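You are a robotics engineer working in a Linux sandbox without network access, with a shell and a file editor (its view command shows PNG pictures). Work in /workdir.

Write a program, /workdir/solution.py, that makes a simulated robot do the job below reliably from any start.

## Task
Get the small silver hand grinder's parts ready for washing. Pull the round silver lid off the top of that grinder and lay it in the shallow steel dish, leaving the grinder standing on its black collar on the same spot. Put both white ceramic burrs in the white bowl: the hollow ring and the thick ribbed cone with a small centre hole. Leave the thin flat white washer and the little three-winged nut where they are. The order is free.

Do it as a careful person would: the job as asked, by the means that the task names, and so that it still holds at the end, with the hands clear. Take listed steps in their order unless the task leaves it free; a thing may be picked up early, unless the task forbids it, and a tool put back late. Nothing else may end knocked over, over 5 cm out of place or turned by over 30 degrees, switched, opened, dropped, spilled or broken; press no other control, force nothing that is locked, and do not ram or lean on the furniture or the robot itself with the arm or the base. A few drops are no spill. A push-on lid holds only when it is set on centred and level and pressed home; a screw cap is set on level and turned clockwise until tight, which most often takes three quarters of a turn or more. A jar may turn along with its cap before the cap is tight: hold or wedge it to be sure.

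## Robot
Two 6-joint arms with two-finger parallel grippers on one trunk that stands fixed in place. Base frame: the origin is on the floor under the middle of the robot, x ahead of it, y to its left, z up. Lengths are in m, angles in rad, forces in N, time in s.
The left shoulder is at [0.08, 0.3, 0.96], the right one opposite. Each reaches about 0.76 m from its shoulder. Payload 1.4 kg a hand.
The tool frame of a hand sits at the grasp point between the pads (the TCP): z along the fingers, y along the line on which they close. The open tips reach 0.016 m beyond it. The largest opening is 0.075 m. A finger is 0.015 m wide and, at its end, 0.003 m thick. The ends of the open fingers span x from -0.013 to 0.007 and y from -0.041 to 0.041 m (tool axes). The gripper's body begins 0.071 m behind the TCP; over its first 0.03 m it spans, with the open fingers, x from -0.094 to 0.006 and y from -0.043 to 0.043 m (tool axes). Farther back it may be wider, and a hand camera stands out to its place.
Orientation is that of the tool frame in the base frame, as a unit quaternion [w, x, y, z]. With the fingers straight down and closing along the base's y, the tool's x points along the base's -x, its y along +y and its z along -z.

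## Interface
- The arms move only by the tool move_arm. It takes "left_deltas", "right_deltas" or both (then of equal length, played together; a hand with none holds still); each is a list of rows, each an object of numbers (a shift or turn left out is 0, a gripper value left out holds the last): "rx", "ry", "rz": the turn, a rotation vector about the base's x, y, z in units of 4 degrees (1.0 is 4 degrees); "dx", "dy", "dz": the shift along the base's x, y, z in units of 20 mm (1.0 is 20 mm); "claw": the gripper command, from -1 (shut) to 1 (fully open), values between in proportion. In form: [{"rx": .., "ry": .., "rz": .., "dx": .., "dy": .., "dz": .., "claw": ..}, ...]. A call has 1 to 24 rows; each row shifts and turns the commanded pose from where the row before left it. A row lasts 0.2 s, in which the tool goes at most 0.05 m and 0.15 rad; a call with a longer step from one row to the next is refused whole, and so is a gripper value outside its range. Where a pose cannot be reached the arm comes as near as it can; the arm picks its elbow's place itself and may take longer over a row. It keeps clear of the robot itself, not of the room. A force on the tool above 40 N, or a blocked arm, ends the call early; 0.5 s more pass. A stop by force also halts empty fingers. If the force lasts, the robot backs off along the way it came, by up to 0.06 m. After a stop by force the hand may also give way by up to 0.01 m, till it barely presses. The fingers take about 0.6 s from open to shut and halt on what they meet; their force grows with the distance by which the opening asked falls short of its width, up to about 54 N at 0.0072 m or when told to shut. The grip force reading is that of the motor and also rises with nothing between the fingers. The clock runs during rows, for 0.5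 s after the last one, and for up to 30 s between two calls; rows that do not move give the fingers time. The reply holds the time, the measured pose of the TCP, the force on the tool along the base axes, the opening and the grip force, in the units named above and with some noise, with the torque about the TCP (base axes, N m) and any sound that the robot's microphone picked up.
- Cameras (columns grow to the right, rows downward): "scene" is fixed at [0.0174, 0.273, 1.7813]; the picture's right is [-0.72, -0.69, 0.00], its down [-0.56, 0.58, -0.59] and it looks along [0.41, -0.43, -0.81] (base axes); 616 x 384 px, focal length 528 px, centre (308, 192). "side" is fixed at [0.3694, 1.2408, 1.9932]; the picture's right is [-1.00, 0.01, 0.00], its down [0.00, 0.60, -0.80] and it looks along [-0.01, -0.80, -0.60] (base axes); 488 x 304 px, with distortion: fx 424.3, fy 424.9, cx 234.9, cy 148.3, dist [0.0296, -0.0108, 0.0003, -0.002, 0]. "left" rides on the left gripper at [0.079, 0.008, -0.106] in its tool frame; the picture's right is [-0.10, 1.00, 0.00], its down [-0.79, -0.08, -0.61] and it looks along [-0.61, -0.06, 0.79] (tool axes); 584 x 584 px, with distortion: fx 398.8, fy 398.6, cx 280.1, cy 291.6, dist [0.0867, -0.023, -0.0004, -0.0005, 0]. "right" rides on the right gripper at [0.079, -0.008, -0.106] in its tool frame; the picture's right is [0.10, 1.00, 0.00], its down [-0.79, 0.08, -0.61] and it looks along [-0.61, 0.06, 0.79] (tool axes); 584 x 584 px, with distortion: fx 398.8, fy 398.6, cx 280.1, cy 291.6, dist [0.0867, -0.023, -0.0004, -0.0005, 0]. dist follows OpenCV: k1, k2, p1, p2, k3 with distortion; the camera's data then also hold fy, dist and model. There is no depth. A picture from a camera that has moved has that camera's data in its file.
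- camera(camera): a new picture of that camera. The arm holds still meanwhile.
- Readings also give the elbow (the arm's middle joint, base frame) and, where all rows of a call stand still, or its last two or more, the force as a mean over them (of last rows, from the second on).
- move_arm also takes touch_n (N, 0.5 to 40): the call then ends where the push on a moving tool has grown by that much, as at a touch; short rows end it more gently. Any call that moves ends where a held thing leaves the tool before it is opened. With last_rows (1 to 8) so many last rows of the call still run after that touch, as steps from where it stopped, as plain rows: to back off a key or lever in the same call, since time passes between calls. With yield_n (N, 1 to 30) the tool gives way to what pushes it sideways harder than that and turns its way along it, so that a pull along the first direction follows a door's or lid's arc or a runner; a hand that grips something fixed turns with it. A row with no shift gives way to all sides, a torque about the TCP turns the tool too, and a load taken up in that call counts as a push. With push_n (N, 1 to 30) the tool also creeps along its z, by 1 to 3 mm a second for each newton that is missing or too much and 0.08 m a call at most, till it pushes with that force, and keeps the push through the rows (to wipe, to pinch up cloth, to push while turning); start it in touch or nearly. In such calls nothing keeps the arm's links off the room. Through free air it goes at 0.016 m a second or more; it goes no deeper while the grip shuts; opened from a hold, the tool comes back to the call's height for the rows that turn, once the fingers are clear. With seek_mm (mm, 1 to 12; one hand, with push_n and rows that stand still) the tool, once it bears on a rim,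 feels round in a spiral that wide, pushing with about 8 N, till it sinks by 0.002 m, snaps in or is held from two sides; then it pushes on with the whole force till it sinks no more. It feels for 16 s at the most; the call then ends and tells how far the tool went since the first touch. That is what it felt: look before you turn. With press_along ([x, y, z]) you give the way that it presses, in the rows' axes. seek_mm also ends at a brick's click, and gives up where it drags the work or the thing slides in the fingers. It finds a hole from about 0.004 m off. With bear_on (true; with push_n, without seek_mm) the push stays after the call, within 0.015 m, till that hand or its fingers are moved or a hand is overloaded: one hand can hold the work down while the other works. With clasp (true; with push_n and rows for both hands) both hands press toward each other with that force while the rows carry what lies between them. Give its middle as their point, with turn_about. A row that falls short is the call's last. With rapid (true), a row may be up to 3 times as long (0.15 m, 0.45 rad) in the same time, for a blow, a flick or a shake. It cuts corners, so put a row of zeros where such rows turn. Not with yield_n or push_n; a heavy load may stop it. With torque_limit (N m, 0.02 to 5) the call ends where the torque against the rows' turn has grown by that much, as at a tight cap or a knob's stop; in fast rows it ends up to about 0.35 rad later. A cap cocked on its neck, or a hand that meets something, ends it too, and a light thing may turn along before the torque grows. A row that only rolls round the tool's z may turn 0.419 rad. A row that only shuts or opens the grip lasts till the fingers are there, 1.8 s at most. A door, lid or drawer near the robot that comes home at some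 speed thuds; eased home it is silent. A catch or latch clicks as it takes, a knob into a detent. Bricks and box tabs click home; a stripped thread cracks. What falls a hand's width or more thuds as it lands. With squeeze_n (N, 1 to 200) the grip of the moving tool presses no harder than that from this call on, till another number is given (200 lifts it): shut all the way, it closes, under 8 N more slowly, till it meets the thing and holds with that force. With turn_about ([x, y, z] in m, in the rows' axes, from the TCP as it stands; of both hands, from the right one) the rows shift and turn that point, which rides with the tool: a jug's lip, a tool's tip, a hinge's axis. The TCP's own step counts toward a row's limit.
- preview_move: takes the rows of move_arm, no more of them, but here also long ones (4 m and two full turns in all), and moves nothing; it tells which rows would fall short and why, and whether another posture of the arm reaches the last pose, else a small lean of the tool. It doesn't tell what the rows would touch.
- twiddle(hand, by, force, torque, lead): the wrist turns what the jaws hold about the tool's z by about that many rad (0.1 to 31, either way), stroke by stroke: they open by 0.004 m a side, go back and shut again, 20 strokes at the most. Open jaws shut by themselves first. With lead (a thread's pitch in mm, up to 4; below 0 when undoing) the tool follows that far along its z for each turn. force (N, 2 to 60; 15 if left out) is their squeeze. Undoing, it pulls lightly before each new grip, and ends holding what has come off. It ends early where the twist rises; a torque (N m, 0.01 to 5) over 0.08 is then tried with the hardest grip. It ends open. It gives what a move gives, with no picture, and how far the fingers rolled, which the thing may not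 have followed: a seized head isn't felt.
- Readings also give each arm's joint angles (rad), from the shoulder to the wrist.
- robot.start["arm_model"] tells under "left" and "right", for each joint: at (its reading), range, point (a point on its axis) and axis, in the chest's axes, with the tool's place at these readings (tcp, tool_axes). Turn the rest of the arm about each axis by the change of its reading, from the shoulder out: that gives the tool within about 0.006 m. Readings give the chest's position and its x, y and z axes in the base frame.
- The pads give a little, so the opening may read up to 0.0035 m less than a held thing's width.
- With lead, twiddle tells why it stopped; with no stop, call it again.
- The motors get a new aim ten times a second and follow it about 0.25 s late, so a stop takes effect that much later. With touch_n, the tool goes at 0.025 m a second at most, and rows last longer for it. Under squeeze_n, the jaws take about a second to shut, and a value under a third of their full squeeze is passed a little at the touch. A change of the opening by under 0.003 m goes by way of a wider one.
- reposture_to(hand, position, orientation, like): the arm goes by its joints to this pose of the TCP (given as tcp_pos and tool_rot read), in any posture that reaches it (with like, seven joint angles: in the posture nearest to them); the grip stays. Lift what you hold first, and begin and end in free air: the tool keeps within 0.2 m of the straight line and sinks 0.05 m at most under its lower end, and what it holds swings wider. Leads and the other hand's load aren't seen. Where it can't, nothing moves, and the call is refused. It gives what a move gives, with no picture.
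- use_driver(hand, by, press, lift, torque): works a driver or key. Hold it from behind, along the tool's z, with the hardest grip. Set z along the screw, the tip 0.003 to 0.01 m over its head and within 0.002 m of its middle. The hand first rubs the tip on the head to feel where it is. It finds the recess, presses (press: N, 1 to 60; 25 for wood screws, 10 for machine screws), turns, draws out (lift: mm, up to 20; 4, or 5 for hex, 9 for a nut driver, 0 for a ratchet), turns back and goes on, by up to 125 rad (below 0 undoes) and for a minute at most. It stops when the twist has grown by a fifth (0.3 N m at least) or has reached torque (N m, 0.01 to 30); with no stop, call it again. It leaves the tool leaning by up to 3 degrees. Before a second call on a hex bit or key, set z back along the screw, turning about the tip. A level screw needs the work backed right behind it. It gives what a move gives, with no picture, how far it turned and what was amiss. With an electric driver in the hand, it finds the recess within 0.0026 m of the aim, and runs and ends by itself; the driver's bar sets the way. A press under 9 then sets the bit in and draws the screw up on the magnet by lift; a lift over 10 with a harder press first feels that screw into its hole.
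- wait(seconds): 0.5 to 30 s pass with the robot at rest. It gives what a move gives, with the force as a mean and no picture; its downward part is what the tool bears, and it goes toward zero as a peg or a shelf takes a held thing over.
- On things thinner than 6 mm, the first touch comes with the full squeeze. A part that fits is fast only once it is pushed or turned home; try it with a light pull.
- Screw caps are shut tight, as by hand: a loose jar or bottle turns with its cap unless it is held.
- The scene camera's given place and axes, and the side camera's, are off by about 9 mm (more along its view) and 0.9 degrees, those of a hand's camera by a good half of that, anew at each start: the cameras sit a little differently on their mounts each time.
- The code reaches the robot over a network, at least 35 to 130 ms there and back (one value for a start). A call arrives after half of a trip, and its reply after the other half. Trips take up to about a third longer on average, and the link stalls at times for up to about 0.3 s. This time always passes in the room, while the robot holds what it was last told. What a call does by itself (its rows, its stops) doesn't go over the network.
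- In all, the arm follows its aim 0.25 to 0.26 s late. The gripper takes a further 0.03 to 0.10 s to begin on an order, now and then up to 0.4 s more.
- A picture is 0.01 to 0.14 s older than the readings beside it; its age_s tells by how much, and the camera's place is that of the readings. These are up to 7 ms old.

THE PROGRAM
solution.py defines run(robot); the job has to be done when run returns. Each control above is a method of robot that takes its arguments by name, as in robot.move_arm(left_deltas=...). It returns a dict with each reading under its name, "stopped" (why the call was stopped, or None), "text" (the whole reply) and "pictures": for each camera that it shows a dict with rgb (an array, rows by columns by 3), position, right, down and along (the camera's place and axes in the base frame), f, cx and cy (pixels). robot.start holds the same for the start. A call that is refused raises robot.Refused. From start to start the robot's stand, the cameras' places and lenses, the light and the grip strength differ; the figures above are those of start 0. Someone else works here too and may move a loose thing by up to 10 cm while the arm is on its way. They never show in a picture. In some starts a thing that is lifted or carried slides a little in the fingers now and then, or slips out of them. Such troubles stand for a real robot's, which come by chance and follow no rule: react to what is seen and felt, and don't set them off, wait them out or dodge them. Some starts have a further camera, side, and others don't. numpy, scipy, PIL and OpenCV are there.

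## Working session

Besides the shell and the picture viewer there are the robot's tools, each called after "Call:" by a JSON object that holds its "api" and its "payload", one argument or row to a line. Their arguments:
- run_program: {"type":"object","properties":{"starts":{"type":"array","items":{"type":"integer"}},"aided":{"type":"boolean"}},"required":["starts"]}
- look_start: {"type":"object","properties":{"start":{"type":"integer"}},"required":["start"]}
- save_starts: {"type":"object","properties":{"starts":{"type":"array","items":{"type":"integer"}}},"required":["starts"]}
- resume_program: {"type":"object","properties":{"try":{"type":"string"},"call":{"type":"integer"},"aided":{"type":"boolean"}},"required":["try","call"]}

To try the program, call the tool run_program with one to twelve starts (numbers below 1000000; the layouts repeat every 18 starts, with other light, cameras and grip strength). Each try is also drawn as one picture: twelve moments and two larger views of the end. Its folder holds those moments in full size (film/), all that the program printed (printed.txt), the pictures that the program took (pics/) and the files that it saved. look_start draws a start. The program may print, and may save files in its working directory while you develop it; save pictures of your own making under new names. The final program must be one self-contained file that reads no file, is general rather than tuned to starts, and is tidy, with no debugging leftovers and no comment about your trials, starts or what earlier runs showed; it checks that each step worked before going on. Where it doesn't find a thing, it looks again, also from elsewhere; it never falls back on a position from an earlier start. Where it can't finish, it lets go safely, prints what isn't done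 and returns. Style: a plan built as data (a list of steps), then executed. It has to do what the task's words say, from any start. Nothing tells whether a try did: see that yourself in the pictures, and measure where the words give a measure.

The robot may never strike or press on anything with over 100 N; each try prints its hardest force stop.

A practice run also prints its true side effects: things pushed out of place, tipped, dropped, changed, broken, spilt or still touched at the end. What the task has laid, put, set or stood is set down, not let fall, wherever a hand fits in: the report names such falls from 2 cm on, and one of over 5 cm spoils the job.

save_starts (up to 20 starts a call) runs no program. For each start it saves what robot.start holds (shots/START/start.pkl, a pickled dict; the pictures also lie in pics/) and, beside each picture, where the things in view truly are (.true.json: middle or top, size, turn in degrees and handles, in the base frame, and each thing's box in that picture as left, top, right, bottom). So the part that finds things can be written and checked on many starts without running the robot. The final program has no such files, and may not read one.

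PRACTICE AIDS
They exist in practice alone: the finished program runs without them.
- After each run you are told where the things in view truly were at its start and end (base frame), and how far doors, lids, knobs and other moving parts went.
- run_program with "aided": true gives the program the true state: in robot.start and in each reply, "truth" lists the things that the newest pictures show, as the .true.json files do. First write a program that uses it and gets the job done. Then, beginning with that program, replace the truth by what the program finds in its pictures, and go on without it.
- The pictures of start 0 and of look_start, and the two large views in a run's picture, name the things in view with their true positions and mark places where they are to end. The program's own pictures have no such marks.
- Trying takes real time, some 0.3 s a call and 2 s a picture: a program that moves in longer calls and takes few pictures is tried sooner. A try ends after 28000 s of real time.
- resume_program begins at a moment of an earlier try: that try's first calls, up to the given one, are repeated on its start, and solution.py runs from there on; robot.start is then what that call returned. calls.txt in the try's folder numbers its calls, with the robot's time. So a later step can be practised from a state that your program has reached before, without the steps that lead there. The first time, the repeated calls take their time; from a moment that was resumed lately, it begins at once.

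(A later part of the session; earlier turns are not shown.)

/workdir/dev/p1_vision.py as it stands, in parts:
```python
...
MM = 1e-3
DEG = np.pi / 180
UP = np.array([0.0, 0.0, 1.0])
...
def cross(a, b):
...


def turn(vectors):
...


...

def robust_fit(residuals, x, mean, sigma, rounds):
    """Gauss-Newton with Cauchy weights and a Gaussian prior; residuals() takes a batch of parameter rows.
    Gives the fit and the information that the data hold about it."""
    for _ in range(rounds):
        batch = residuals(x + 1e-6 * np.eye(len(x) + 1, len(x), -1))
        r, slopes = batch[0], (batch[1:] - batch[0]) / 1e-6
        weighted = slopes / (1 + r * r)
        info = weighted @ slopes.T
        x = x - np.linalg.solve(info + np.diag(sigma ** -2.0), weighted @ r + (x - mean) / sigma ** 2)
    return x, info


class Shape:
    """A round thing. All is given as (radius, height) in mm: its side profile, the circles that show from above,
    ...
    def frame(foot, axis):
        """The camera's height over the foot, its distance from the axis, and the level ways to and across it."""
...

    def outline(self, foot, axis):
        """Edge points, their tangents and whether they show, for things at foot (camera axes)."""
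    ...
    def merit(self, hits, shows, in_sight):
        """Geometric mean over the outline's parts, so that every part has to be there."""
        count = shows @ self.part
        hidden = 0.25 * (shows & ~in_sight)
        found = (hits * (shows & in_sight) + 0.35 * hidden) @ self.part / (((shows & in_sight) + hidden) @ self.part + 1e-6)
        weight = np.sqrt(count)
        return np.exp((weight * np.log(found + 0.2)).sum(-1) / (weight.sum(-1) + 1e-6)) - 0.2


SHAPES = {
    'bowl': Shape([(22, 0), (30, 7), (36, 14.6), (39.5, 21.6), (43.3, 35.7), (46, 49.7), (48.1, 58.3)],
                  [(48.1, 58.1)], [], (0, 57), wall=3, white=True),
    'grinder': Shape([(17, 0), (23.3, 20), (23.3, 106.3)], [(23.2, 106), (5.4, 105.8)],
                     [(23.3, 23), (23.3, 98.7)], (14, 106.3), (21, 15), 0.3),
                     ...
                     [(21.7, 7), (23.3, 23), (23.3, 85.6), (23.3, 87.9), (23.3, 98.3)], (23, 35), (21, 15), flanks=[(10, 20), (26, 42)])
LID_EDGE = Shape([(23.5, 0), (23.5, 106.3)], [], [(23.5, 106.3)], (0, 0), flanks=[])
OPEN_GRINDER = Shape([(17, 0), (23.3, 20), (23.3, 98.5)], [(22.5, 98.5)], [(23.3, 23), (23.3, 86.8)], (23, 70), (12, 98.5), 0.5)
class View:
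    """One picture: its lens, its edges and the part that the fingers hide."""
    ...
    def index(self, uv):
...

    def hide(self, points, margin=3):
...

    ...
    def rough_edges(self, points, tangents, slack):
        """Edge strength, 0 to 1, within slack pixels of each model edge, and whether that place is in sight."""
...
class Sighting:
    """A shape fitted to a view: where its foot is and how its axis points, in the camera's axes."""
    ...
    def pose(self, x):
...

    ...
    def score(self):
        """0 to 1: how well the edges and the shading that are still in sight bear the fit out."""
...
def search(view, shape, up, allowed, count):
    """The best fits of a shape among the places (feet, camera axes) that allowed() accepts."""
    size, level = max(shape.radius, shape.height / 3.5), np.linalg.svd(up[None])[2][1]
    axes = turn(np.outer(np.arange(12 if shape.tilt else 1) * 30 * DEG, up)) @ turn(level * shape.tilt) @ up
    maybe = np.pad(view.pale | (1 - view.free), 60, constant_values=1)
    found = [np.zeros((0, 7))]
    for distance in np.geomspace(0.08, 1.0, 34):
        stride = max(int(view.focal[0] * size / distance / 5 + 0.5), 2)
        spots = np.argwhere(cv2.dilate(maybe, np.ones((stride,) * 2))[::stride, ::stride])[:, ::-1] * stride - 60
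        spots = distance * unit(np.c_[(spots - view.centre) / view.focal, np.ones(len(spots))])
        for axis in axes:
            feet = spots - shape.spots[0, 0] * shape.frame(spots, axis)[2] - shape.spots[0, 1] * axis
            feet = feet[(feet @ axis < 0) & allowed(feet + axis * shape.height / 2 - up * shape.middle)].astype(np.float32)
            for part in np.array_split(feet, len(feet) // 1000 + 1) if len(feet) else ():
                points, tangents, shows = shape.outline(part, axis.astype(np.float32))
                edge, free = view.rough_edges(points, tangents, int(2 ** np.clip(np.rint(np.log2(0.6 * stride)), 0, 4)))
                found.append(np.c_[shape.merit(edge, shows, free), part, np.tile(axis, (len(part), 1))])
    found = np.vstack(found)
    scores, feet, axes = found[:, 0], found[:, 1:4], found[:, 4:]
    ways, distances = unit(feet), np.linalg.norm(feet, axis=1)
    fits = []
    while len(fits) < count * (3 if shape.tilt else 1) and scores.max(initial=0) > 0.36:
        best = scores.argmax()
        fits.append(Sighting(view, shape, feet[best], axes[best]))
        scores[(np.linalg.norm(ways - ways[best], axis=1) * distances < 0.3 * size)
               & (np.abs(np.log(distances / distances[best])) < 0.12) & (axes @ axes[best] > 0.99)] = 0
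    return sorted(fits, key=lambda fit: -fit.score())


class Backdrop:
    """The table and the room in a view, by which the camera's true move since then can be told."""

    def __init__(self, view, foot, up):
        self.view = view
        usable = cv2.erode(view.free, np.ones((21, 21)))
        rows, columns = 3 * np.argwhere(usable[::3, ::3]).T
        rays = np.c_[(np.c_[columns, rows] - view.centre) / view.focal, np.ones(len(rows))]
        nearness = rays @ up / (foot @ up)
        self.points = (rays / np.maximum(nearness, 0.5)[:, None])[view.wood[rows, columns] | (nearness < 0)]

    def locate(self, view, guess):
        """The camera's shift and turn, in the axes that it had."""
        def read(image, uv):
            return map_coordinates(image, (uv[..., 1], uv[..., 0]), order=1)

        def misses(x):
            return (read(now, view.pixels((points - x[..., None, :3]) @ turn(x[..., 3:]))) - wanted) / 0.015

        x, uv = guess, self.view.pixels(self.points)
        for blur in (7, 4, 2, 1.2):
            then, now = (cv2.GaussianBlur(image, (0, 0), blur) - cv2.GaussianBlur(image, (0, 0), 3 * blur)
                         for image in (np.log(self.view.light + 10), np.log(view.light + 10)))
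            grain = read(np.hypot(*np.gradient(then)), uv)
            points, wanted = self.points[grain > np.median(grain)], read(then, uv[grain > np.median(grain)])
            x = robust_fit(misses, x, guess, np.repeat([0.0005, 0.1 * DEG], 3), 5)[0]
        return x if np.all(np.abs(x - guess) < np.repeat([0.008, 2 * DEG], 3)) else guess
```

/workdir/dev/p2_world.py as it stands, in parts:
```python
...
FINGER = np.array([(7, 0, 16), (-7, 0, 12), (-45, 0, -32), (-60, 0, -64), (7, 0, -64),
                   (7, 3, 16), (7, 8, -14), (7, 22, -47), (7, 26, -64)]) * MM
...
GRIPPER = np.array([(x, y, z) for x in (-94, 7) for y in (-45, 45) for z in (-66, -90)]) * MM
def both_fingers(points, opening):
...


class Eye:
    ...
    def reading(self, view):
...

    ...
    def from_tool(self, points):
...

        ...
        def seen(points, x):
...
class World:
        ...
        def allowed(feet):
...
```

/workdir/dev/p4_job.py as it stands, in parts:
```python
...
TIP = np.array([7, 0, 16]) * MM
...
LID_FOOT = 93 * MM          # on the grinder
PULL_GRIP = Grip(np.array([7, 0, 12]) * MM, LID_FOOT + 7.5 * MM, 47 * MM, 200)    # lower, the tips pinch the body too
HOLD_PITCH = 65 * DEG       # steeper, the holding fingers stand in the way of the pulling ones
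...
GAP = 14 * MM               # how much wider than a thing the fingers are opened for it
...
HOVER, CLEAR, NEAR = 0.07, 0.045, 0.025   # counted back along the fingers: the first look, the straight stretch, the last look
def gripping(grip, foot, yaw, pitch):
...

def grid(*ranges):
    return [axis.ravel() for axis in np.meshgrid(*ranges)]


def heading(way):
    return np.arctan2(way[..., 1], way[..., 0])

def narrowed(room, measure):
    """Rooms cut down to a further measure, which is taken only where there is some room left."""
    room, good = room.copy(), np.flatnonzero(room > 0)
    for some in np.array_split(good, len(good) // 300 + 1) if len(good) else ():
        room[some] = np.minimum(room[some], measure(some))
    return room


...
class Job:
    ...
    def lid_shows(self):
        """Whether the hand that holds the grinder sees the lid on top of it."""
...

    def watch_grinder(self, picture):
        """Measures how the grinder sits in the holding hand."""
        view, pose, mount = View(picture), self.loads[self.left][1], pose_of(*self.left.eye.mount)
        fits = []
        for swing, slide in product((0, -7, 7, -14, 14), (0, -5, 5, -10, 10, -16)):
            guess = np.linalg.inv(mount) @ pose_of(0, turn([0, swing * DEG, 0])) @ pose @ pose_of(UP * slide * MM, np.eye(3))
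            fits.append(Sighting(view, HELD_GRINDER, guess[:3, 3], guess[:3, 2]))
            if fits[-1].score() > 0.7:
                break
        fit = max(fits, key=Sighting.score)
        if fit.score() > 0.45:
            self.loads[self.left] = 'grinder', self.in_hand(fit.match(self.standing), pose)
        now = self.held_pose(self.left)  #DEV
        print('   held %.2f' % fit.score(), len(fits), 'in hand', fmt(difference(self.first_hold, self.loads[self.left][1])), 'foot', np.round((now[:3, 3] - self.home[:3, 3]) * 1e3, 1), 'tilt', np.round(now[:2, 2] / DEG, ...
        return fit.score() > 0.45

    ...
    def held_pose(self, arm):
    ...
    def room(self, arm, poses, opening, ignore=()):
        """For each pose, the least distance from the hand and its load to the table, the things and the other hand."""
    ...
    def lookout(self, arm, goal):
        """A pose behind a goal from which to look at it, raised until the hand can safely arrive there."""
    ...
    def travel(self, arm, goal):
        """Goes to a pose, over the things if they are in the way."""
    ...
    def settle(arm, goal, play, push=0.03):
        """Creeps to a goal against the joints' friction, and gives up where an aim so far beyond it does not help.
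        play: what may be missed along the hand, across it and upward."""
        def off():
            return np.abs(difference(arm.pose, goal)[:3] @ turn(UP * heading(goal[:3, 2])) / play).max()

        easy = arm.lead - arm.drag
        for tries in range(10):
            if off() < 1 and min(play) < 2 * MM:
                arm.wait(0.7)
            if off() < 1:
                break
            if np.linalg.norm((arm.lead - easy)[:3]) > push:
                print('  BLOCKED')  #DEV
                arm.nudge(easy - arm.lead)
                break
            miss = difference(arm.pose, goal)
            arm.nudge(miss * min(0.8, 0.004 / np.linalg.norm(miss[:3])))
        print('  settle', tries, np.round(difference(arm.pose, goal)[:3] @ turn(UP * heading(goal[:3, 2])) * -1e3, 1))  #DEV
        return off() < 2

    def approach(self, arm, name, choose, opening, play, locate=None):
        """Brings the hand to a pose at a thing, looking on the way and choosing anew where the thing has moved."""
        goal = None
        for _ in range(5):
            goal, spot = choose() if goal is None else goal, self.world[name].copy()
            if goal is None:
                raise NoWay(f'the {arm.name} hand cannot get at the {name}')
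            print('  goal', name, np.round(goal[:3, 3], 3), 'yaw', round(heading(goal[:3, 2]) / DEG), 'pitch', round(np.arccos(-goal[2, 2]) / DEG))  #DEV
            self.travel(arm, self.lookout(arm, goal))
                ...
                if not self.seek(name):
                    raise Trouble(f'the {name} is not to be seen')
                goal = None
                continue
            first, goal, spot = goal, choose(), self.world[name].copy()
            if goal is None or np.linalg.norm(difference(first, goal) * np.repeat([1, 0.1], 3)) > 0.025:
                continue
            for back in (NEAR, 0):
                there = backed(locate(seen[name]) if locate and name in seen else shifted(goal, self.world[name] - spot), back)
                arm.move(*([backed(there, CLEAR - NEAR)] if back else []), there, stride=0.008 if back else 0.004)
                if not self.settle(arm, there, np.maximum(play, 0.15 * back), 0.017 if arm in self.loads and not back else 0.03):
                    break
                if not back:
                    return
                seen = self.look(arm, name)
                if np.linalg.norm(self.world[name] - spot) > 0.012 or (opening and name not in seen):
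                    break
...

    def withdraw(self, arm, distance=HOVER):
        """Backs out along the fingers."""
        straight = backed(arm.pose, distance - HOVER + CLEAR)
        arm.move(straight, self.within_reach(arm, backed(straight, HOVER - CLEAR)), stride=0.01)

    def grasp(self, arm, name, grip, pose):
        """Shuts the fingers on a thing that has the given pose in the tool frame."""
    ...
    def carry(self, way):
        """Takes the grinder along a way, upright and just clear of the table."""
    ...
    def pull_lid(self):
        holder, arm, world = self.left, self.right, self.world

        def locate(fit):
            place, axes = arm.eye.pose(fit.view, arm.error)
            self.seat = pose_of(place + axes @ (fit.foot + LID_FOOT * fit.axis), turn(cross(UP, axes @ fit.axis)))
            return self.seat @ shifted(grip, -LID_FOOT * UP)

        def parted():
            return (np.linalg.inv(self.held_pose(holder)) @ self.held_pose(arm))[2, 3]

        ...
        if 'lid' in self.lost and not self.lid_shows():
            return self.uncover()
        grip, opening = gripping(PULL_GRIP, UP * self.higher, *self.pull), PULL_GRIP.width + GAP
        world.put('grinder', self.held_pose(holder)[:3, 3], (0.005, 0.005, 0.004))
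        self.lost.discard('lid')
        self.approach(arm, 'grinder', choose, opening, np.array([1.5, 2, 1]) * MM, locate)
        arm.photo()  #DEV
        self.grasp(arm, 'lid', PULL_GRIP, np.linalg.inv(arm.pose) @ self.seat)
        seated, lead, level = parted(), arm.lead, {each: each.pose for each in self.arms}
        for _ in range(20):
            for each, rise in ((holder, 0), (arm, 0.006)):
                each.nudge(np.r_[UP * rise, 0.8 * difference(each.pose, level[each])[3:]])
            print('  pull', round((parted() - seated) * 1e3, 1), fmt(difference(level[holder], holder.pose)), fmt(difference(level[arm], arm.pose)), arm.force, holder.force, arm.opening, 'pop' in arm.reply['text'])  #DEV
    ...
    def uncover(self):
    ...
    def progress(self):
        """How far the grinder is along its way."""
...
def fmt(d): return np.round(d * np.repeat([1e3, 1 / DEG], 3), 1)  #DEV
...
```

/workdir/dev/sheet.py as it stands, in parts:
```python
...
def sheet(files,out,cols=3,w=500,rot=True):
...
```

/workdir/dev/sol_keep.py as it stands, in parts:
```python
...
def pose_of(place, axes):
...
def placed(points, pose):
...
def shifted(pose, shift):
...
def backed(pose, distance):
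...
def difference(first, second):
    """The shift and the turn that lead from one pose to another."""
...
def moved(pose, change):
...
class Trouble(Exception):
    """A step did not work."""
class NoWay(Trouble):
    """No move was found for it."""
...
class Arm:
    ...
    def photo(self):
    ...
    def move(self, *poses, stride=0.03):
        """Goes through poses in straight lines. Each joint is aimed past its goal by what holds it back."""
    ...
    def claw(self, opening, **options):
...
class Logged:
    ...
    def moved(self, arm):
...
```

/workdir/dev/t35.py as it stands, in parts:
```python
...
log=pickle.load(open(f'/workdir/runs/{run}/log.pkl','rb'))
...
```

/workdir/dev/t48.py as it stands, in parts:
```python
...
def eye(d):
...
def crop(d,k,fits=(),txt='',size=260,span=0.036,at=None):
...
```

View /workdir/dev/z.png

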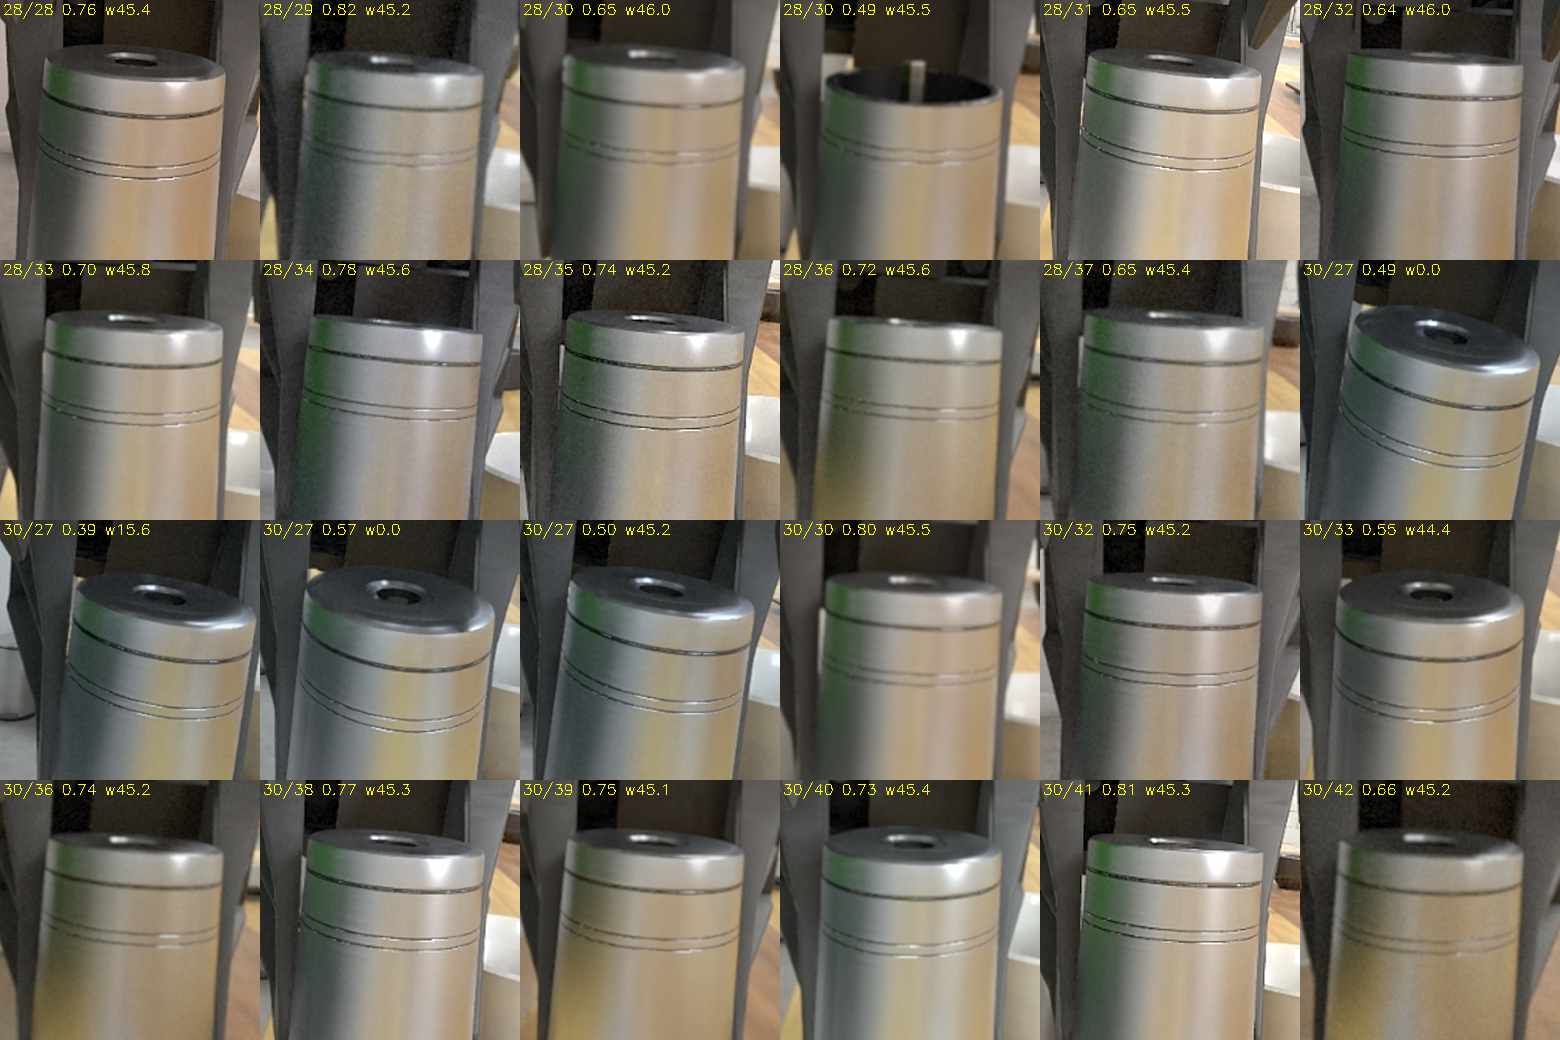

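```bash
cd /workdir/dev; cat > t49.py <<'E'
from t48 import *
import time
NECK=Shape([(17, 0), (23.3, 20), (23.3, 106.3)], [], [(23.3, 85.6), (23.3, 87.9), (23.3, 98.5), (23.4, 106)], (23.3, 102), flanks=[(62, 84), (88, 105)])
def scan(view,shape,foot,axis,span,count=6):
    ahead,across=shape.frame(foot,axis)[2:]
    steps=np.arange(-span,span+0.1,1.5)*MM
    feet=foot+np.stack(grid(steps[::2]*1.5,steps,steps),1)@[ahead,across,axis]
    feet=feet.astype(np.float32);merits=[]
    for part in np.array_split(feet,len(feet)//1000+1):
        points,tangents,shows=shape.outline(part,axis.astype(np.float32))
        edge,free=view.rough_edges(points,tangents,2)
        merits.append(shape.merit(edge,shows,free))
    merits=np.concatenate(merits);fits=[]
    for _ in range(count):
        b=merits.argmax();fits.append(Sighting(view,shape,feet[b],axis))
        merits[np.linalg.norm(feet-feet[b],axis=1)<3.5*MM]=0
    return sorted(fits,key=lambda f:-f.score())
def masked(d,k,e):
    v=View(d['pics'][k])
    for part in both_fingers(FINGER,0.061)+[GRIPPER]: v.hide(e.from_tool(part))
    return v
if __name__=='__main__':
  ims=[]
  for d in D:
    if 'grinder' not in d['notes'][1]['fits'] or 'grinder' not in d['notes'][0]['fits']: continue
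    e=eye(d);err=d['notes'][1]['error'];t0=time.process_time()
    v=View(d['pics'][1]);place,axes=e.pose(v,err);f,a=d['notes'][1]['fits']['grinder'][:2]
    old=place+axes@(f+a*0.102);res=[];row=[]
    for k in range(3):
        v=masked(d,k,e);place,axes=e.pose(v,err)
        fits=scan(v,NECK,(old-UP*0.102-place)@axes,axes[2],12);F=fits[0]
        top=place+axes@(F.foot+F.axis*0.102)
        other=max([g.score() for g in fits if np.linalg.norm(g.x[:3]+g.axis*.05-F.x[:3]-F.axis*.05)>2.5*MM],default=0)
        yaw=turn(UP*heading(axes[:,2]))
        res.append('%.2f/%.2f %s'%(F.score(),other,' '.join('%5.1f'%u for u in (top-old)@yaw*1e3)))
        row.append(crop(d,k,[(NECK,F.foot,F.axis,(0,255,0))],'%.2f'%F.score(),at=F.foot+F.axis*0.088))
    hand=pose_of(*e.reading(v));hand=moved(hand,err);tip=placed(TIP[None],hand)[0]
    ax=axes@F.axis;rel=tip-top
    print(d['run'][1:3]+'/'+d['run'][9:].ljust(2),'w%.1f'%(d['opening']*1e3),' | '.join(res),'| tip h %.1f ahead %.1f'%(102+rel@ax*1e3,(rel-ax*(rel@ax))@yaw[:,0]*1e3),'tilt',np.round(ax@yaw/DEG)[:2])
    if d['run'][:3]=='030' and d['run'][9:] in('27','33','36','42'): ims+=row
  sheet(ims,'z.png',6,260,rot=False)
E
python3 t49.py
```

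```text
23/0  w45.6 0.81/0.64  -0.7  -1.5  -1.1 | 0.78/0.62   0.2   0.3   0.3 | 0.67/0.47  -0.4  -0.8   0.4 | tip h 96.3 ahead 5.9 tilt [2. 2.]
23/16 w46.2 0.86/0.70  -4.1  -2.0   0.7 | 0.81/0.78  -1.8   0.2   0.9 | 0.86/0.66   0.4   1.2   2.0 | tip h 94.0 ahead 4.5 tilt [-5.  1.]
26/18 w46.2 0.80/0.60  -2.2  -1.7   6.7 | 0.88/0.64   0.9  -0.5   9.1 | 0.73/0.59   2.3  -0.5   8.8 | tip h 88.3 ahead 4.6 tilt [6. 0.]
26/18 w45.6 0.82/0.68  -0.8  -1.3  -1.3 | 0.87/0.65   1.5  -0.0  -0.4 | 0.77/0.64   3.1   0.3  -0.5 | tip h 97.6 ahead 1.5 tilt [ 6. -1.]
26/19 w45.8 0.83/0.55  -2.3  -0.8   0.3 | 0.81/0.00  -0.5  -0.1   0.5 | 0.86/0.55   0.0  -0.2  -0.2 | tip h 95.7 ahead 5.8 tilt [-1. -0.]
26/20 w46.2 0.83/0.68  -0.4  -0.8  -0.8 | 0.86/0.65  -0.1  -0.1   0.4 | 0.85/0.59   0.4  -0.7   0.9 | tip h 95.2 ahead 4.9 tilt [1. 0.]
26/20 w46.0 0.80/0.71   0.9  -0.2  -0.4 | 0.83/0.69   0.5  -0.3   0.4 | 0.82/0.63   0.6  -0.2   0.1 | tip h 96.0 ahead 5.3 tilt [-0. -1.]
26/20 w46.0 0.72/0.63 -13.4  -2.2   4.1 | 0.71/0.62  -6.9  -0.6   0.7 | 0.69/0.61  -5.2  -1.2   0.7 | tip h 96.0 ahead 10.4 tilt [3. 1.]
26/21 w45.6 0.88/0.00  -4.5   0.2  -0.7 | 0.90/0.71  -0.8   0.0   0.4 | 0.86/0.59  -0.4  -0.6   1.0 | tip h 96.5 ahead 6.4 tilt [-0.  0.]
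26/22 w46.1 0.77/0.00  -4.0  -0.3   1.2 | 0.82/0.58  -0.1   0.0   0.4 | 0.79/0.59   1.3  -1.7  -0.4 | tip h 96.2 ahead 3.7 tilt [-1. -0.]
26/23 w45.8 0.81/0.72  -1.4  -1.0   0.2 | 0.85/0.59  -0.7  -0.0   0.8 | 0.80/0.58   0.0  -0.9   0.6 | tip h 94.9 ahead 5.3 tilt [0. 0.]
26/23 w45.8 0.67/0.63  -6.5   1.3   0.3 | 0.66/0.59  -9.6  -0.1   2.7 | 0.61/0.60  -6.7  -2.2   1.3 | tip h 94.5 ahead 12.6 tilt [-1. -0.]
26/24 w45.8 0.91/0.70  -3.7  -1.3   0.6 | 0.87/0.71  -0.8  -0.0   0.5 | 0.86/0.67  -0.3   0.0   0.2 | tip h 96.6 ahead 5.7 tilt [-1. -0.]
26/25 w45.9 0.86/0.00  -3.5  -1.0  -0.9 | 0.84/0.00  -0.5  -0.1   0.4 | 0.81/0.42   0.2  -1.4   0.7 | tip h 95.7 ahead 5.8 tilt [0. 0.]
27/19 w45.4 0.80/0.72  -1.7  -1.2   0.1 | 0.78/0.45   0.4   0.0   0.2 | 0.85/0.57  -0.1  -0.2   0.1 | tip h 97.7 ahead 4.5 tilt [-0. -0.]
27/20 w45.6 0.76/0.70  -1.1  -1.3   0.0 | 0.82/0.73   0.1  -0.1   0.3 | 0.84/0.70   1.0  -0.6   0.5 | tip h 97.3 ahead 3.9 tilt [-1. -0.]
27/24 w45.6 0.87/0.71  -3.8  -1.5   0.3 | 0.85/0.00  -1.3  -0.1   0.7 | 0.89/0.62  -1.7  -1.0   0.8 | tip h 97.1 ahead 5.9 tilt [-1. -0.]
27/25 w45.4 0.80/0.00  -4.4  -1.2  -0.6 | 0.86/0.75  -0.6  -0.1   0.5 | 0.85/0.63   0.4  -0.4   0.9 | tip h 97.7 ahead 3.7 tilt [-0. -0.]
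28/26 w45.5 0.82/0.68  -1.7  -0.3  -0.7 | 0.77/0.72   0.3  -0.1   0.3 | 0.79/0.66   0.2  -1.2   0.2 | tip h 97.4 ahead 4.6 tilt [-0. -0.]
28/27 w46.0 0.82/0.64  -4.3   4.1   1.7 | 0.79/0.68  -1.3  -0.7   1.7 | 0.77/0.55  -0.2  -0.6   0.8 | tip h 98.0 ahead 5.2 tilt [-4. -5.]
28/28 w45.4 0.87/0.00  -1.4   0.9   1.3 | 0.88/0.59  -1.1   0.1   0.8 | 0.81/0.50  -0.7   0.2   0.6 | tip h 97.2 ahead 4.3 tilt [-1. -0.]
28/29 w45.2 0.73/0.68  -4.8   0.1   2.3 | 0.80/0.60  -1.3  -0.0   1.0 | 0.81/0.66  -1.0  -1.3   0.0 | tip h 97.5 ahead 6.3 tilt [-1. -0.]
28/30 w46.0 0.69/0.57  -5.1  -0.7   0.9 | 0.81/0.00  -5.2   0.0   2.4 | 0.79/0.54  -0.8  -1.9   1.7 | tip h 95.7 ahead 4.2 tilt [-5. -1.]
28/30 w45.5 0.54/0.43  -6.4   0.6   1.9 | 0.61/0.52  -6.3   0.3   4.3 | 0.60/0.53  -2.1  -0.3   2.1 | tip h 96.5 ahead 4.7 tilt [-5.  0.]
28/31 w45.5 0.87/0.60   3.1  -1.6   1.2 | 0.88/0.63   4.2   0.4  -0.0 | 0.88/0.65   2.6  -1.8   0.5 | tip h 98.8 ahead 1.6 tilt [-1. -1.]
28/32 w46.0 0.82/0.57  -5.4  -1.2  -0.8 | 0.84/0.59  -2.3  -0.2   2.1 | 0.83/0.48  -1.5  -0.1   0.8 | tip h 97.2 ahead 5.2 tilt [0. 0.]
28/33 w45.8 0.77/0.70  -4.6  -0.1  -0.0 | 0.89/0.72  -1.7   0.0   1.2 | 0.86/0.62  -0.2  -0.4   2.5 | tip h 95.2 ahead 4.9 tilt [-2.  0.]
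28/34 w45.6 0.80/0.56  -2.0  -1.2  -0.8 | 0.83/0.47  -0.6   0.0   0.4 | 0.85/0.45   0.2  -0.3  -0.1 | tip h 99.0 ahead 3.5 tilt [ 1. -2.]
28/35 w45.2 0.81/0.68   0.1  -0.6   1.6 | 0.86/0.66  -0.2  -0.1   0.3 | 0.84/0.74  -0.5  -0.7  -0.3 | tip h 98.2 ahead 4.7 tilt [ 0. -0.]
28/36 w45.6 0.86/0.00  -3.8  -1.9   0.5 | 0.80/0.60  -0.7   0.0   0.5 | 0.88/0.65  -0.1  -0.7  -0.2 | tip h 99.4 ahead 4.4 tilt [ 1. -0.]
28/37 w45.4 0.71/0.68  -3.9  -0.8   1.4 | 0.81/0.62  -2.6   0.4   1.7 | 0.78/0.62  -0.3  -0.7  -0.1 | tip h 97.7 ahead 3.7 tilt [-2. -0.]
30/27 w0.0 0.72/0.50  -9.4  -0.9  -1.1 | 0.77/0.42  -7.0  -0.7  -1.2 | 0.71/0.62  -4.8  -1.2  -2.9 | tip h 101.7 ahead 8.5 tilt [-7. -5.]
30/27 w15.6 0.75/0.61  -1.9  -7.2  -4.4 | 0.64/0.39  -4.9  -7.5  -2.4 | 0.72/0.68  -2.5  -8.9  -3.4 | tip h 103.3 ahead 6.6 tilt [-7. -4.]
30/27 w0.0 0.80/0.59  -5.8   0.2  -2.6 | 0.87/0.47  -5.7  -0.2  -1.8 | 0.89/0.44  -6.9  -1.1  -1.8 | tip h 101.0 ahead 9.5 tilt [-8. -2.]
30/27 w45.2 0.75/0.00  -4.0  -0.4  -2.5 | 0.84/0.71  -3.8  -0.2  -0.6 | 0.85/0.70  -3.7  -0.7  -1.6 | tip h 101.6 ahead 7.1 tilt [-5. -3.]
30/30 w45.5 0.67/0.58  -3.0  -0.6  -0.7 | 0.81/0.66  -0.3  -0.1   0.4 | 0.76/0.53   0.3  -0.3   1.4 | tip h 99.4 ahead 3.3 tilt [-2. -1.]
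30/32 w45.2 0.78/0.00  -5.3  -0.7  -1.6 | 0.82/0.00  -0.1  -0.1   0.3 | 0.84/0.61   0.3   0.1   1.3 | tip h 98.2 ahead 2.0 tilt [0. 0.]
30/33 w44.4 0.76/0.00  -7.2   1.3   0.6 | 0.85/0.66  -7.7   0.9  -1.5 | 0.85/0.75  -4.4  -0.4  -2.5 | tip h 101.3 ahead 8.1 tilt [-9.  0.]
30/36 w45.2 0.87/0.00  -3.4  -1.7   0.7 | 0.86/0.65  -1.1   0.0   0.8 | 0.84/0.64  -0.4   0.1   0.4 | tip h 100.5 ahead 4.0 tilt [-1. -0.]
30/38 w45.3 0.82/0.70  -1.6  -1.3  -0.3 | 0.86/0.64   0.0  -0.1   0.4 | 0.65/0.59  -2.9  -1.0   1.1 | tip h 98.0 ahead 6.8 tilt [-4. -0.]
30/39 w45.1 0.87/0.00  -4.2  -0.9   0.9 | 0.88/0.65  -0.8   0.0   0.7 | 0.89/0.57   0.3  -0.3   1.8 | tip h 98.0 ahead 2.0 tilt [-1.  1.]
30/40 w45.4 0.77/0.75  -2.5  -0.5   0.3 | 0.86/0.59  -0.7   0.0   0.8 | 0.83/0.59  -0.6  -0.9   1.0 | tip h 99.2 ahead 3.3 tilt [-2.  1.]
30/41 w45.3 0.85/0.72  -2.1  -0.3  -0.1 | 0.85/0.60  -0.4  -0.1   0.4 | 0.80/0.70   0.2  -0.8   0.5 | tip h 100.0 ahead 3.3 tilt [-1. -0.]
30/42 w45.2 0.75/0.52 -10.0  -1.0   0.8 | 0.83/0.67  -7.0   0.5   1.8 | 0.80/0.69  -5.8   1.0   2.1 | tip h 98.4 ahead 8.1 tilt [-2. -0.]
```

View /workdir/dev/z.png

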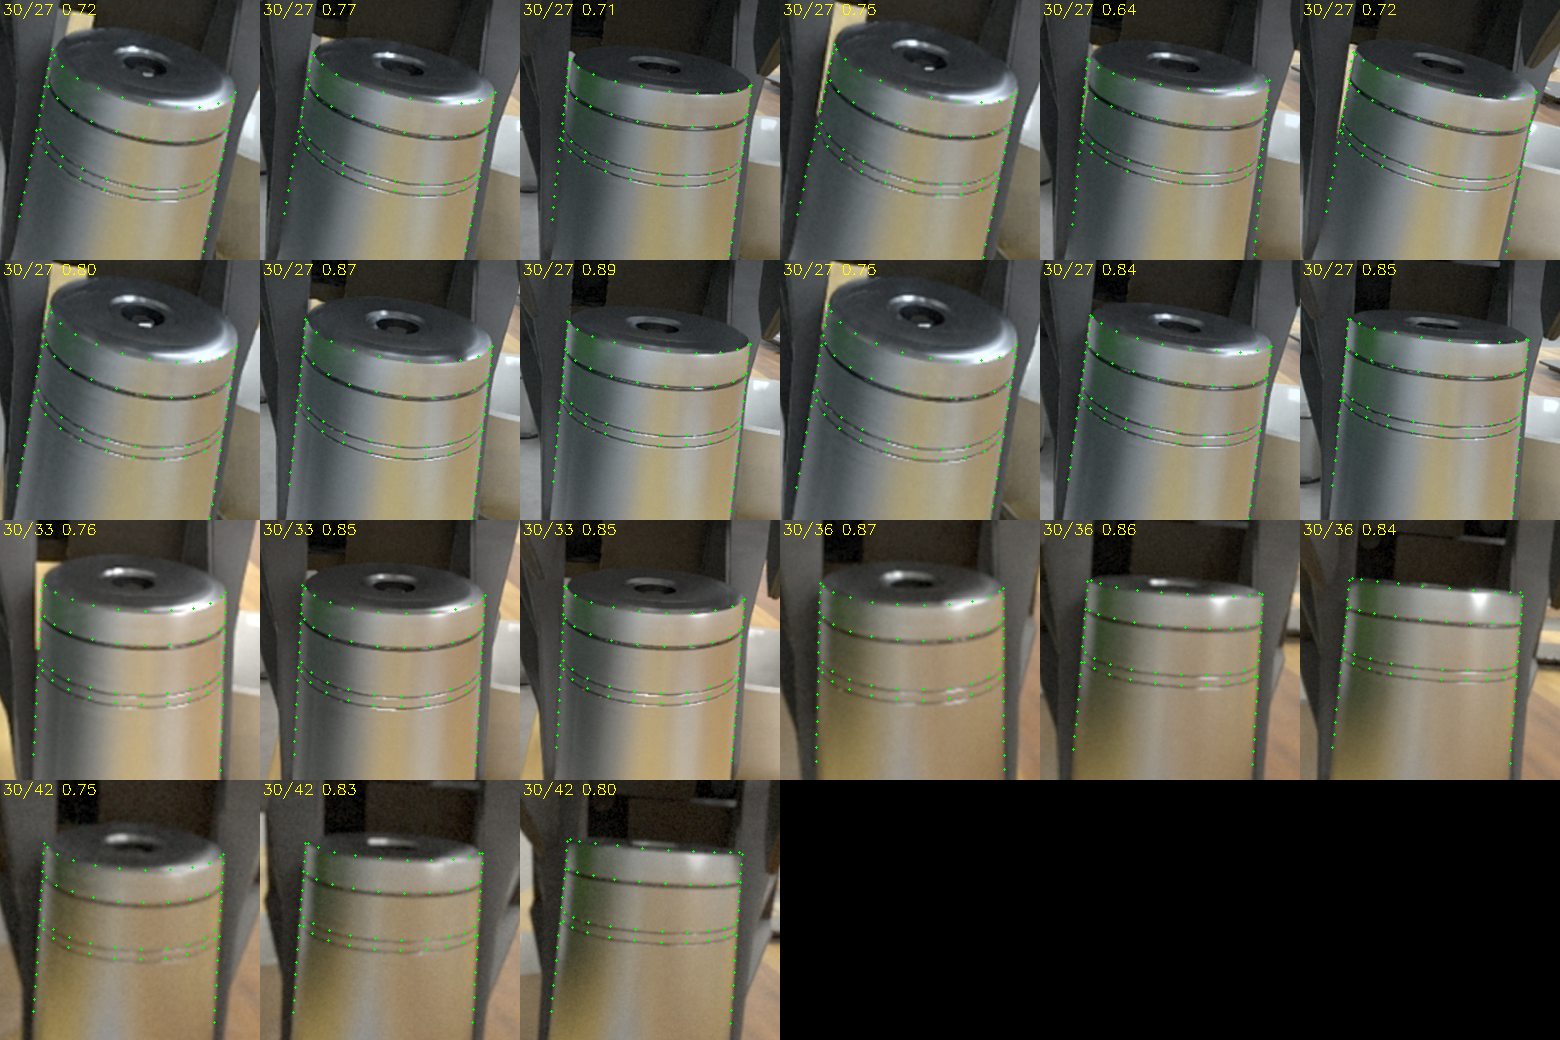

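```bash
cd /workdir/dev; python3 - <<'E'
s=open('p1_vision.py').read()
s=s.replace('''LID_EDGE = Shape(''','''NECK = Shape([(23.3, 0), (23.3, 106.3)], [], [(23.3, 85.6), (23.3, 87.9), (23.3, 98.5), (23.4, 106)], (23.3, 102),
             flanks=[(62, 84), (88, 105)])
LID_EDGE = Shape(''')
s=s.replace('''class Backdrop:''','''def comb(view, shape, foot, axis, span):
    """The best fit of a shape with fine edges that lies no more than a span from a guess."""
    steps = np.arange(-span, span + MM, 1.5 * MM)
    feet = foot + np.stack(grid(1.5 * steps[::2], steps, steps), 1) @ [*shape.frame(foot, axis)[2:], axis]
    scores = np.concatenate([shape.rough_merit(view, part, axis, 2) for part in np.array_split(feet, len(feet) // 1000 + 1)])
    fits = []
    for _ in range(8):
        best = feet[scores.argmax()]
        fits.append(Sighting(view, shape, best, axis))
        scores[np.linalg.norm(feet - best, axis=1) < 3.5 * MM] = 0
    return max(fits, key=Sighting.score)


class Backdrop:''')
s=s.replace('''        return np.exp((weight * np.log(found + 0.2)).sum(-1) / (weight.sum(-1) + 1e-6)) - 0.2
''','''        return np.exp((weight * np.log(found + 0.2)).sum(-1) / (weight.sum(-1) + 1e-6)) - 0.2

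    def rough_merit(self, view, feet, axis, slack):
        points, tangents, shows = self.outline(feet.astype(np.float32), axis.astype(np.float32))
        edge, free = view.rough_edges(points, tangents, slack)
        return self.merit(edge, shows, free)
''')
s=s.replace('''            feet = feet[(feet @ axis < 0) & allowed(feet + axis * shape.height / 2 - up * shape.middle)].astype(np.float32)
            for part in np.array_split(feet, len(feet) // 1000 + 1) if len(feet) else ():
                points, tangents, shows = shape.outline(part, axis.astype(np.float32))
                edge, free = view.rough_edges(points, tangents, int(2 ** np.clip(np.rint(np.log2(0.6 * stride)), 0, 4)))
                found.append(np.c_[shape.merit(edge, shows, free), part, np.tile(axis, (len(part), 1))])
''','''            feet = feet[(feet @ axis < 0) & allowed(feet + axis * shape.height / 2 - up * shape.middle)]
            for part in np.array_split(feet, len(feet) // 1000 + 1) if len(feet) else ():
                found.append(np.c_[shape.rough_merit(view, part, axis, slack), part, np.tile(axis, (len(part), 1))])
''')
s=s.replace('''        stride = max(int(view.focal[0] * size / distance / 5 + 0.5), 2)
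''','''        stride = max(int(view.focal[0] * size / distance / 5 + 0.5), 2)
        slack = int(2 ** np.clip(np.rint(np.log2(0.6 * stride)), 0, 4))
''')
s=s.replace('''def robust_fit(''','''def grid(*ranges):
    return [axis.ravel() for axis in np.meshgrid(*ranges)]


def robust_fit(''')
open('p1_vision.py','w').write(s)
s=open('p4_job.py').read()
s=s.replace('''def grid(*ranges):
    return [axis.ravel() for axis in np.meshgrid(*ranges)]


''','')
s=s.replace("LID_FOOT + 7.5 * MM, 47 * MM, 200)","LID_FOOT + 6.5 * MM, 47 * MM, 200)")
s=s.replace("def approach(self, arm, name, choose, opening, play, locate=None):","def approach(self, arm, name, choose, opening, play):")
s=s.replace("there = backed(locate(seen[name]) if locate and name in seen else shifted(goal, self.world[name] - spot), back)","there = backed(shifted(goal, self.world[name] - spot), back)")
a=s.index("        holder, arm, world = self.left, self.right, self.world\n"); b=s.index("        seated, lead, level = parted()")
s=s[:a]+'''        holder, arm, opening = self.left, self.right, PULL_GRIP.width + GAP

        def parted():
            return (np.linalg.inv(self.held_pose(holder)) @ self.held_pose(arm))[2, 3]

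        self.carry(self.way[self.progress():])
        if 'lid' in self.lost and not self.lid_shows():
            return self.uncover()
        self.lost.discard('lid')
        seat = self.reach_lid(gripping(PULL_GRIP, UP * (self.higher - LID_FOOT), *self.pull), opening)
        self.grasp(arm, 'lid', PULL_GRIP, np.linalg.inv(arm.pose) @ seat)
'''+s[b:]
s=s.replace('''    def withdraw(self, arm, distance=HOVER):''','''    def reach_lid(self, grip, opening):
        """Brings the right hand to a grip on the lid of the held grinder, by what its camera shows. Gives the lid's pose."""
        arm, play = self.right, np.array([1.5, 2, 0.8]) * MM
        seat = pose_of(placed(UP[None] * LID_FOOT, self.held_pose(self.left))[0], np.eye(3))
        print('   pull room', round(self.room(arm, (seat @ grip)[None], opening, ['grinder'])[0] * 1e3, 1))  #DEV
        if self.room(arm, (seat @ grip)[None], opening, ['grinder'])[0] <= 0:
            raise NoWay('the right hand cannot get at the lid')
        self.travel(arm, self.lookout(arm, seat @ grip))
        arm.claw(opening)
        for back, span in ((NEAR, 0.024), (0, 0.012), (0, 0.006), (0, 0.006), (0, 0.006)):
            seat = self.sight_lid(seat, span)
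            there = backed(seat @ grip, back)
            print('   lid miss', np.round(difference(there, arm.pose)[:3] @ turn(UP * heading(there[:3, 2])) * 1e3, 1), 'tilt', np.round(seat[:2, 2] / DEG, 1), 'error', fmt(arm.error))  #DEV
            if misfit(arm.pose, there, play) < 1.5:
                return seat
            if misfit(arm.pose, there, play) > 4:
                arm.move(*([backed(there, CLEAR - NEAR)] if back else []), there, stride=0.008 if back else 0.004)
            self.settle(arm, there, np.maximum(play, 0.15 * back))
        raise Trouble('the right hand does not come to rest at the lid')

    def withdraw(self, arm, distance=HOVER):''')
s=s.replace('''    def watch_grinder(self, picture):''','''    def sight_lid(self, guess, span):
        """The pose of the lid on the held grinder. The right hand's error is set so that the lid has the place guessed."""
        arm = self.right
        view = self.masked(arm, arm.photo())
        place, axes = arm.eye.pose(view, arm.error)
        fit = comb(view, NECK, (guess[:3, 3] - LID_FOOT * guess[:3, 2] - place) @ axes, guess[:3, 2] @ axes, span)
        print('   neck', round(fit.score(), 2))  #DEV
        if fit.score() < 0.5:
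            raise Trouble('the lid is not to be seen on the grinder')
        arm.error = arm.error + np.r_[guess[:3, 3] - place - axes @ (fit.foot + LID_FOOT * fit.axis), 0, 0, 0]
        return pose_of(guess[:3, 3], turn(cross(UP, axes @ fit.axis)))

    def watch_grinder(self, picture):''')
s=s.replace('''        """Creeps to a goal against the joints' friction, and gives up where an aim so far beyond it does not help.
        play: what may be missed along the hand, across it and upward."""
        def off():
            return np.abs(difference(arm.pose, goal)[:3] @ turn(UP * heading(goal[:3, 2])) / play).max()

''','''        """Creeps to a goal against the joints' friction, and gives up where an aim so far beyond it does not help."""
''')
s=s.replace("if off() < 1 and min(play)","if misfit(arm.pose, goal, play) < 1 and min(play)").replace("            if off() < 1:","            if misfit(arm.pose, goal, play) < 1:").replace("        return off() < 2","        return misfit(arm.pose, goal, play) < 2")
s=s.replace('''def narrowed(room, measure):''','''def misfit(pose, goal, play):
    """By how many times its play a pose misses a goal. play: what may be missed along the hand, across it and upward."""
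    return np.abs(difference(pose, goal)[:3] @ turn(UP * heading(goal[:3, 2])) / play).max()


def narrowed(room, measure):''')
open('p4_job.py','w').write(s)
E
cd ../runs; sed -n '/STEP hold/,$p' 030_start39/trace.txt | grep -v "   move\|travel\|settle" | cut -c1-170 | sed -n '1,12p;/STEP stand/,+12p'; cd ../dev; cat t35.py
```

```text
 79 STEP hold the grinder T148
 79   pull plan 56 [ 0.509 -0.1    0.9  ] yaws -75 -95 [80. 55.] reach 0.031 slack [55. 37.] 37 room [24. 30.] 24 inland 0.193 5
 79   goal grinder [ 0.527 -0.061  0.958] yaw -75 pitch 65
 82 look l -2.5 -9.5 1.5 2.2 -3.2 1.0 | grin 0.88/0 (-1 -0) bowl 0.51/4 (-2 -1) t59
 82   pull plan 59 [ 0.499 -0.1    0.9  ] yaws -75 -95 [80. 55.] reach 0.034 slack [52. 34.] 34 room [23. 27.] 23 inland 0.183 5
 84 look l -1.2 -8.7 0.9 1.9 -3.2 0.4 | grin 0.87/1 (-1 -0) dish 0.85/2* (-8 -49) cup 0.55/15 (-1 -1) t67
 87 look l -1.5 -8.2 0.7 1.8 -3.5 0.1 | dish 0.92/2 (-10 -54) grin 0.89/0 (-2 -0) cup 0.54/9 (-1 -1) t68
 88   grasp grinder 0.0463
 88   home error [ 0.2 -0.8 -0.1  0.3 -0.3 -0. ] lead [ 1.3 -2.4 -3.4  0.3 -0.1 -0.1]
 88 STEP pull the lid off T180
 93    held 0.89 1 in hand [ 0.8  0.3 -0.2  0.1  0.1 -0.1] foot [-0.2  1.4  5.2] tilt [ 0.46 -0.56] ([0.53, -0.07, 0.964], 1)
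 96    held 0.87 1 in hand [ 0.9  0.3 -0.3  0.1  0.1 -0.1] foot [-27.9 -29.1  10. ] tilt [-0.49 -0.31] ([0.5, -0.102, 0.967], 1)
138 STEP stand the grinder on its spot T258
139    backdrop [-1.3 -0.8 -1.4 -0.2  0.3 -0.4] lead [ 2.1  1.6 27.1 -1.9 -3.  -0.1]
139    held 0.77 1 in hand [ 0.8  0.4 -0.3 -0.   0.3  0. ] foot [-1.4 -5.6  4.8] tilt [ 0.45 -0.23] ([0.528, -0.077, 0.965], 1)
141   level 1 [-0.1  0.3  0.5 -0.1 -0.2  0.2]
144    backdrop [-1.  -0.7  0.2 -0.   0.  -0.1] lead [ 0.3  1.3  2.1 -0.1 -0.2  0.2]
144    held 0.78 1 in hand [ 0.9  0.4 -0.4 -0.   0.4  0.1] foot [-0.  -0.5  0. ] tilt [-0.28 -0.25] ([0.53, -0.071, 0.961], 0)
146   RELEASED 0 [-0.  -0.5  0.   0.2 -0.3  0.2] jump [-0.  -0.4  1.5 -0.1 -0.1  0.4]
148 look l -5.4 2.8 -11.7 5.5 -2.3 0.1 | bowl 0.54/2 (-1 3) dish 0.67/4 (3 7) cup 0.65/4* (30 -11) t88
152 look l -6.7 -0.3 3.0 3.4 -2.6 -0.5 | bowl 0.79/2 (-1 3) dish 0.70/0 (3 7) wash 0.69/0* (2 9) t90
155 look r 3.6 4.7 -2.2 -2.3 0.7 4.5 | wash 0.80/1 (-1 7) bowl 0.69/0 (-1 4) dish 0.36/1 (3 6) t93
159 look l -8.9 -3.1 1.6 3.3 -2.6 0.1 | dish 0.86/0 (3 6) bowl 0.65/3 (-1 4) wash 0.47/3 (23 -5) t96
163 look r 2.4 1.3 -4.2 -2.2 1.1 4.8 | dish 0.86/0 (3 6) wash 0.73/2 (2 10) bowl 0.57/1 (-1 4) t99
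167 look l -4.2 1.6 1.7 3.0 -2.5 -0.4 | wash 0.80/0 (0 11) bowl 0.76/1 (-1 4) dish 0.76/2 (3 5) t101
import pickle,sys,numpy as np
np.set_printoptions(precision=2,suppress=True,linewidth=200)
run,a,b=sys.argv[1],int(sys.argv[2]),int(sys.argv[3])
log=pickle.load(open(f'/workdir/runs/{run}/log.pkl','rb'))
for i in range(a,b+1,int(sys.argv[4]) if len(sys.argv)>4 else 2):
    r=log[i][2]
    print(i,log[i][0][:4],'L',np.array(r['left_wrist_force']),np.array(r['left_moment']),r['left_gripper_width'],'R',np.array(r['right_wrist_force']),np.array(r['right_moment']),r['right_gripper_width'],r['right_gripper_force'])
```

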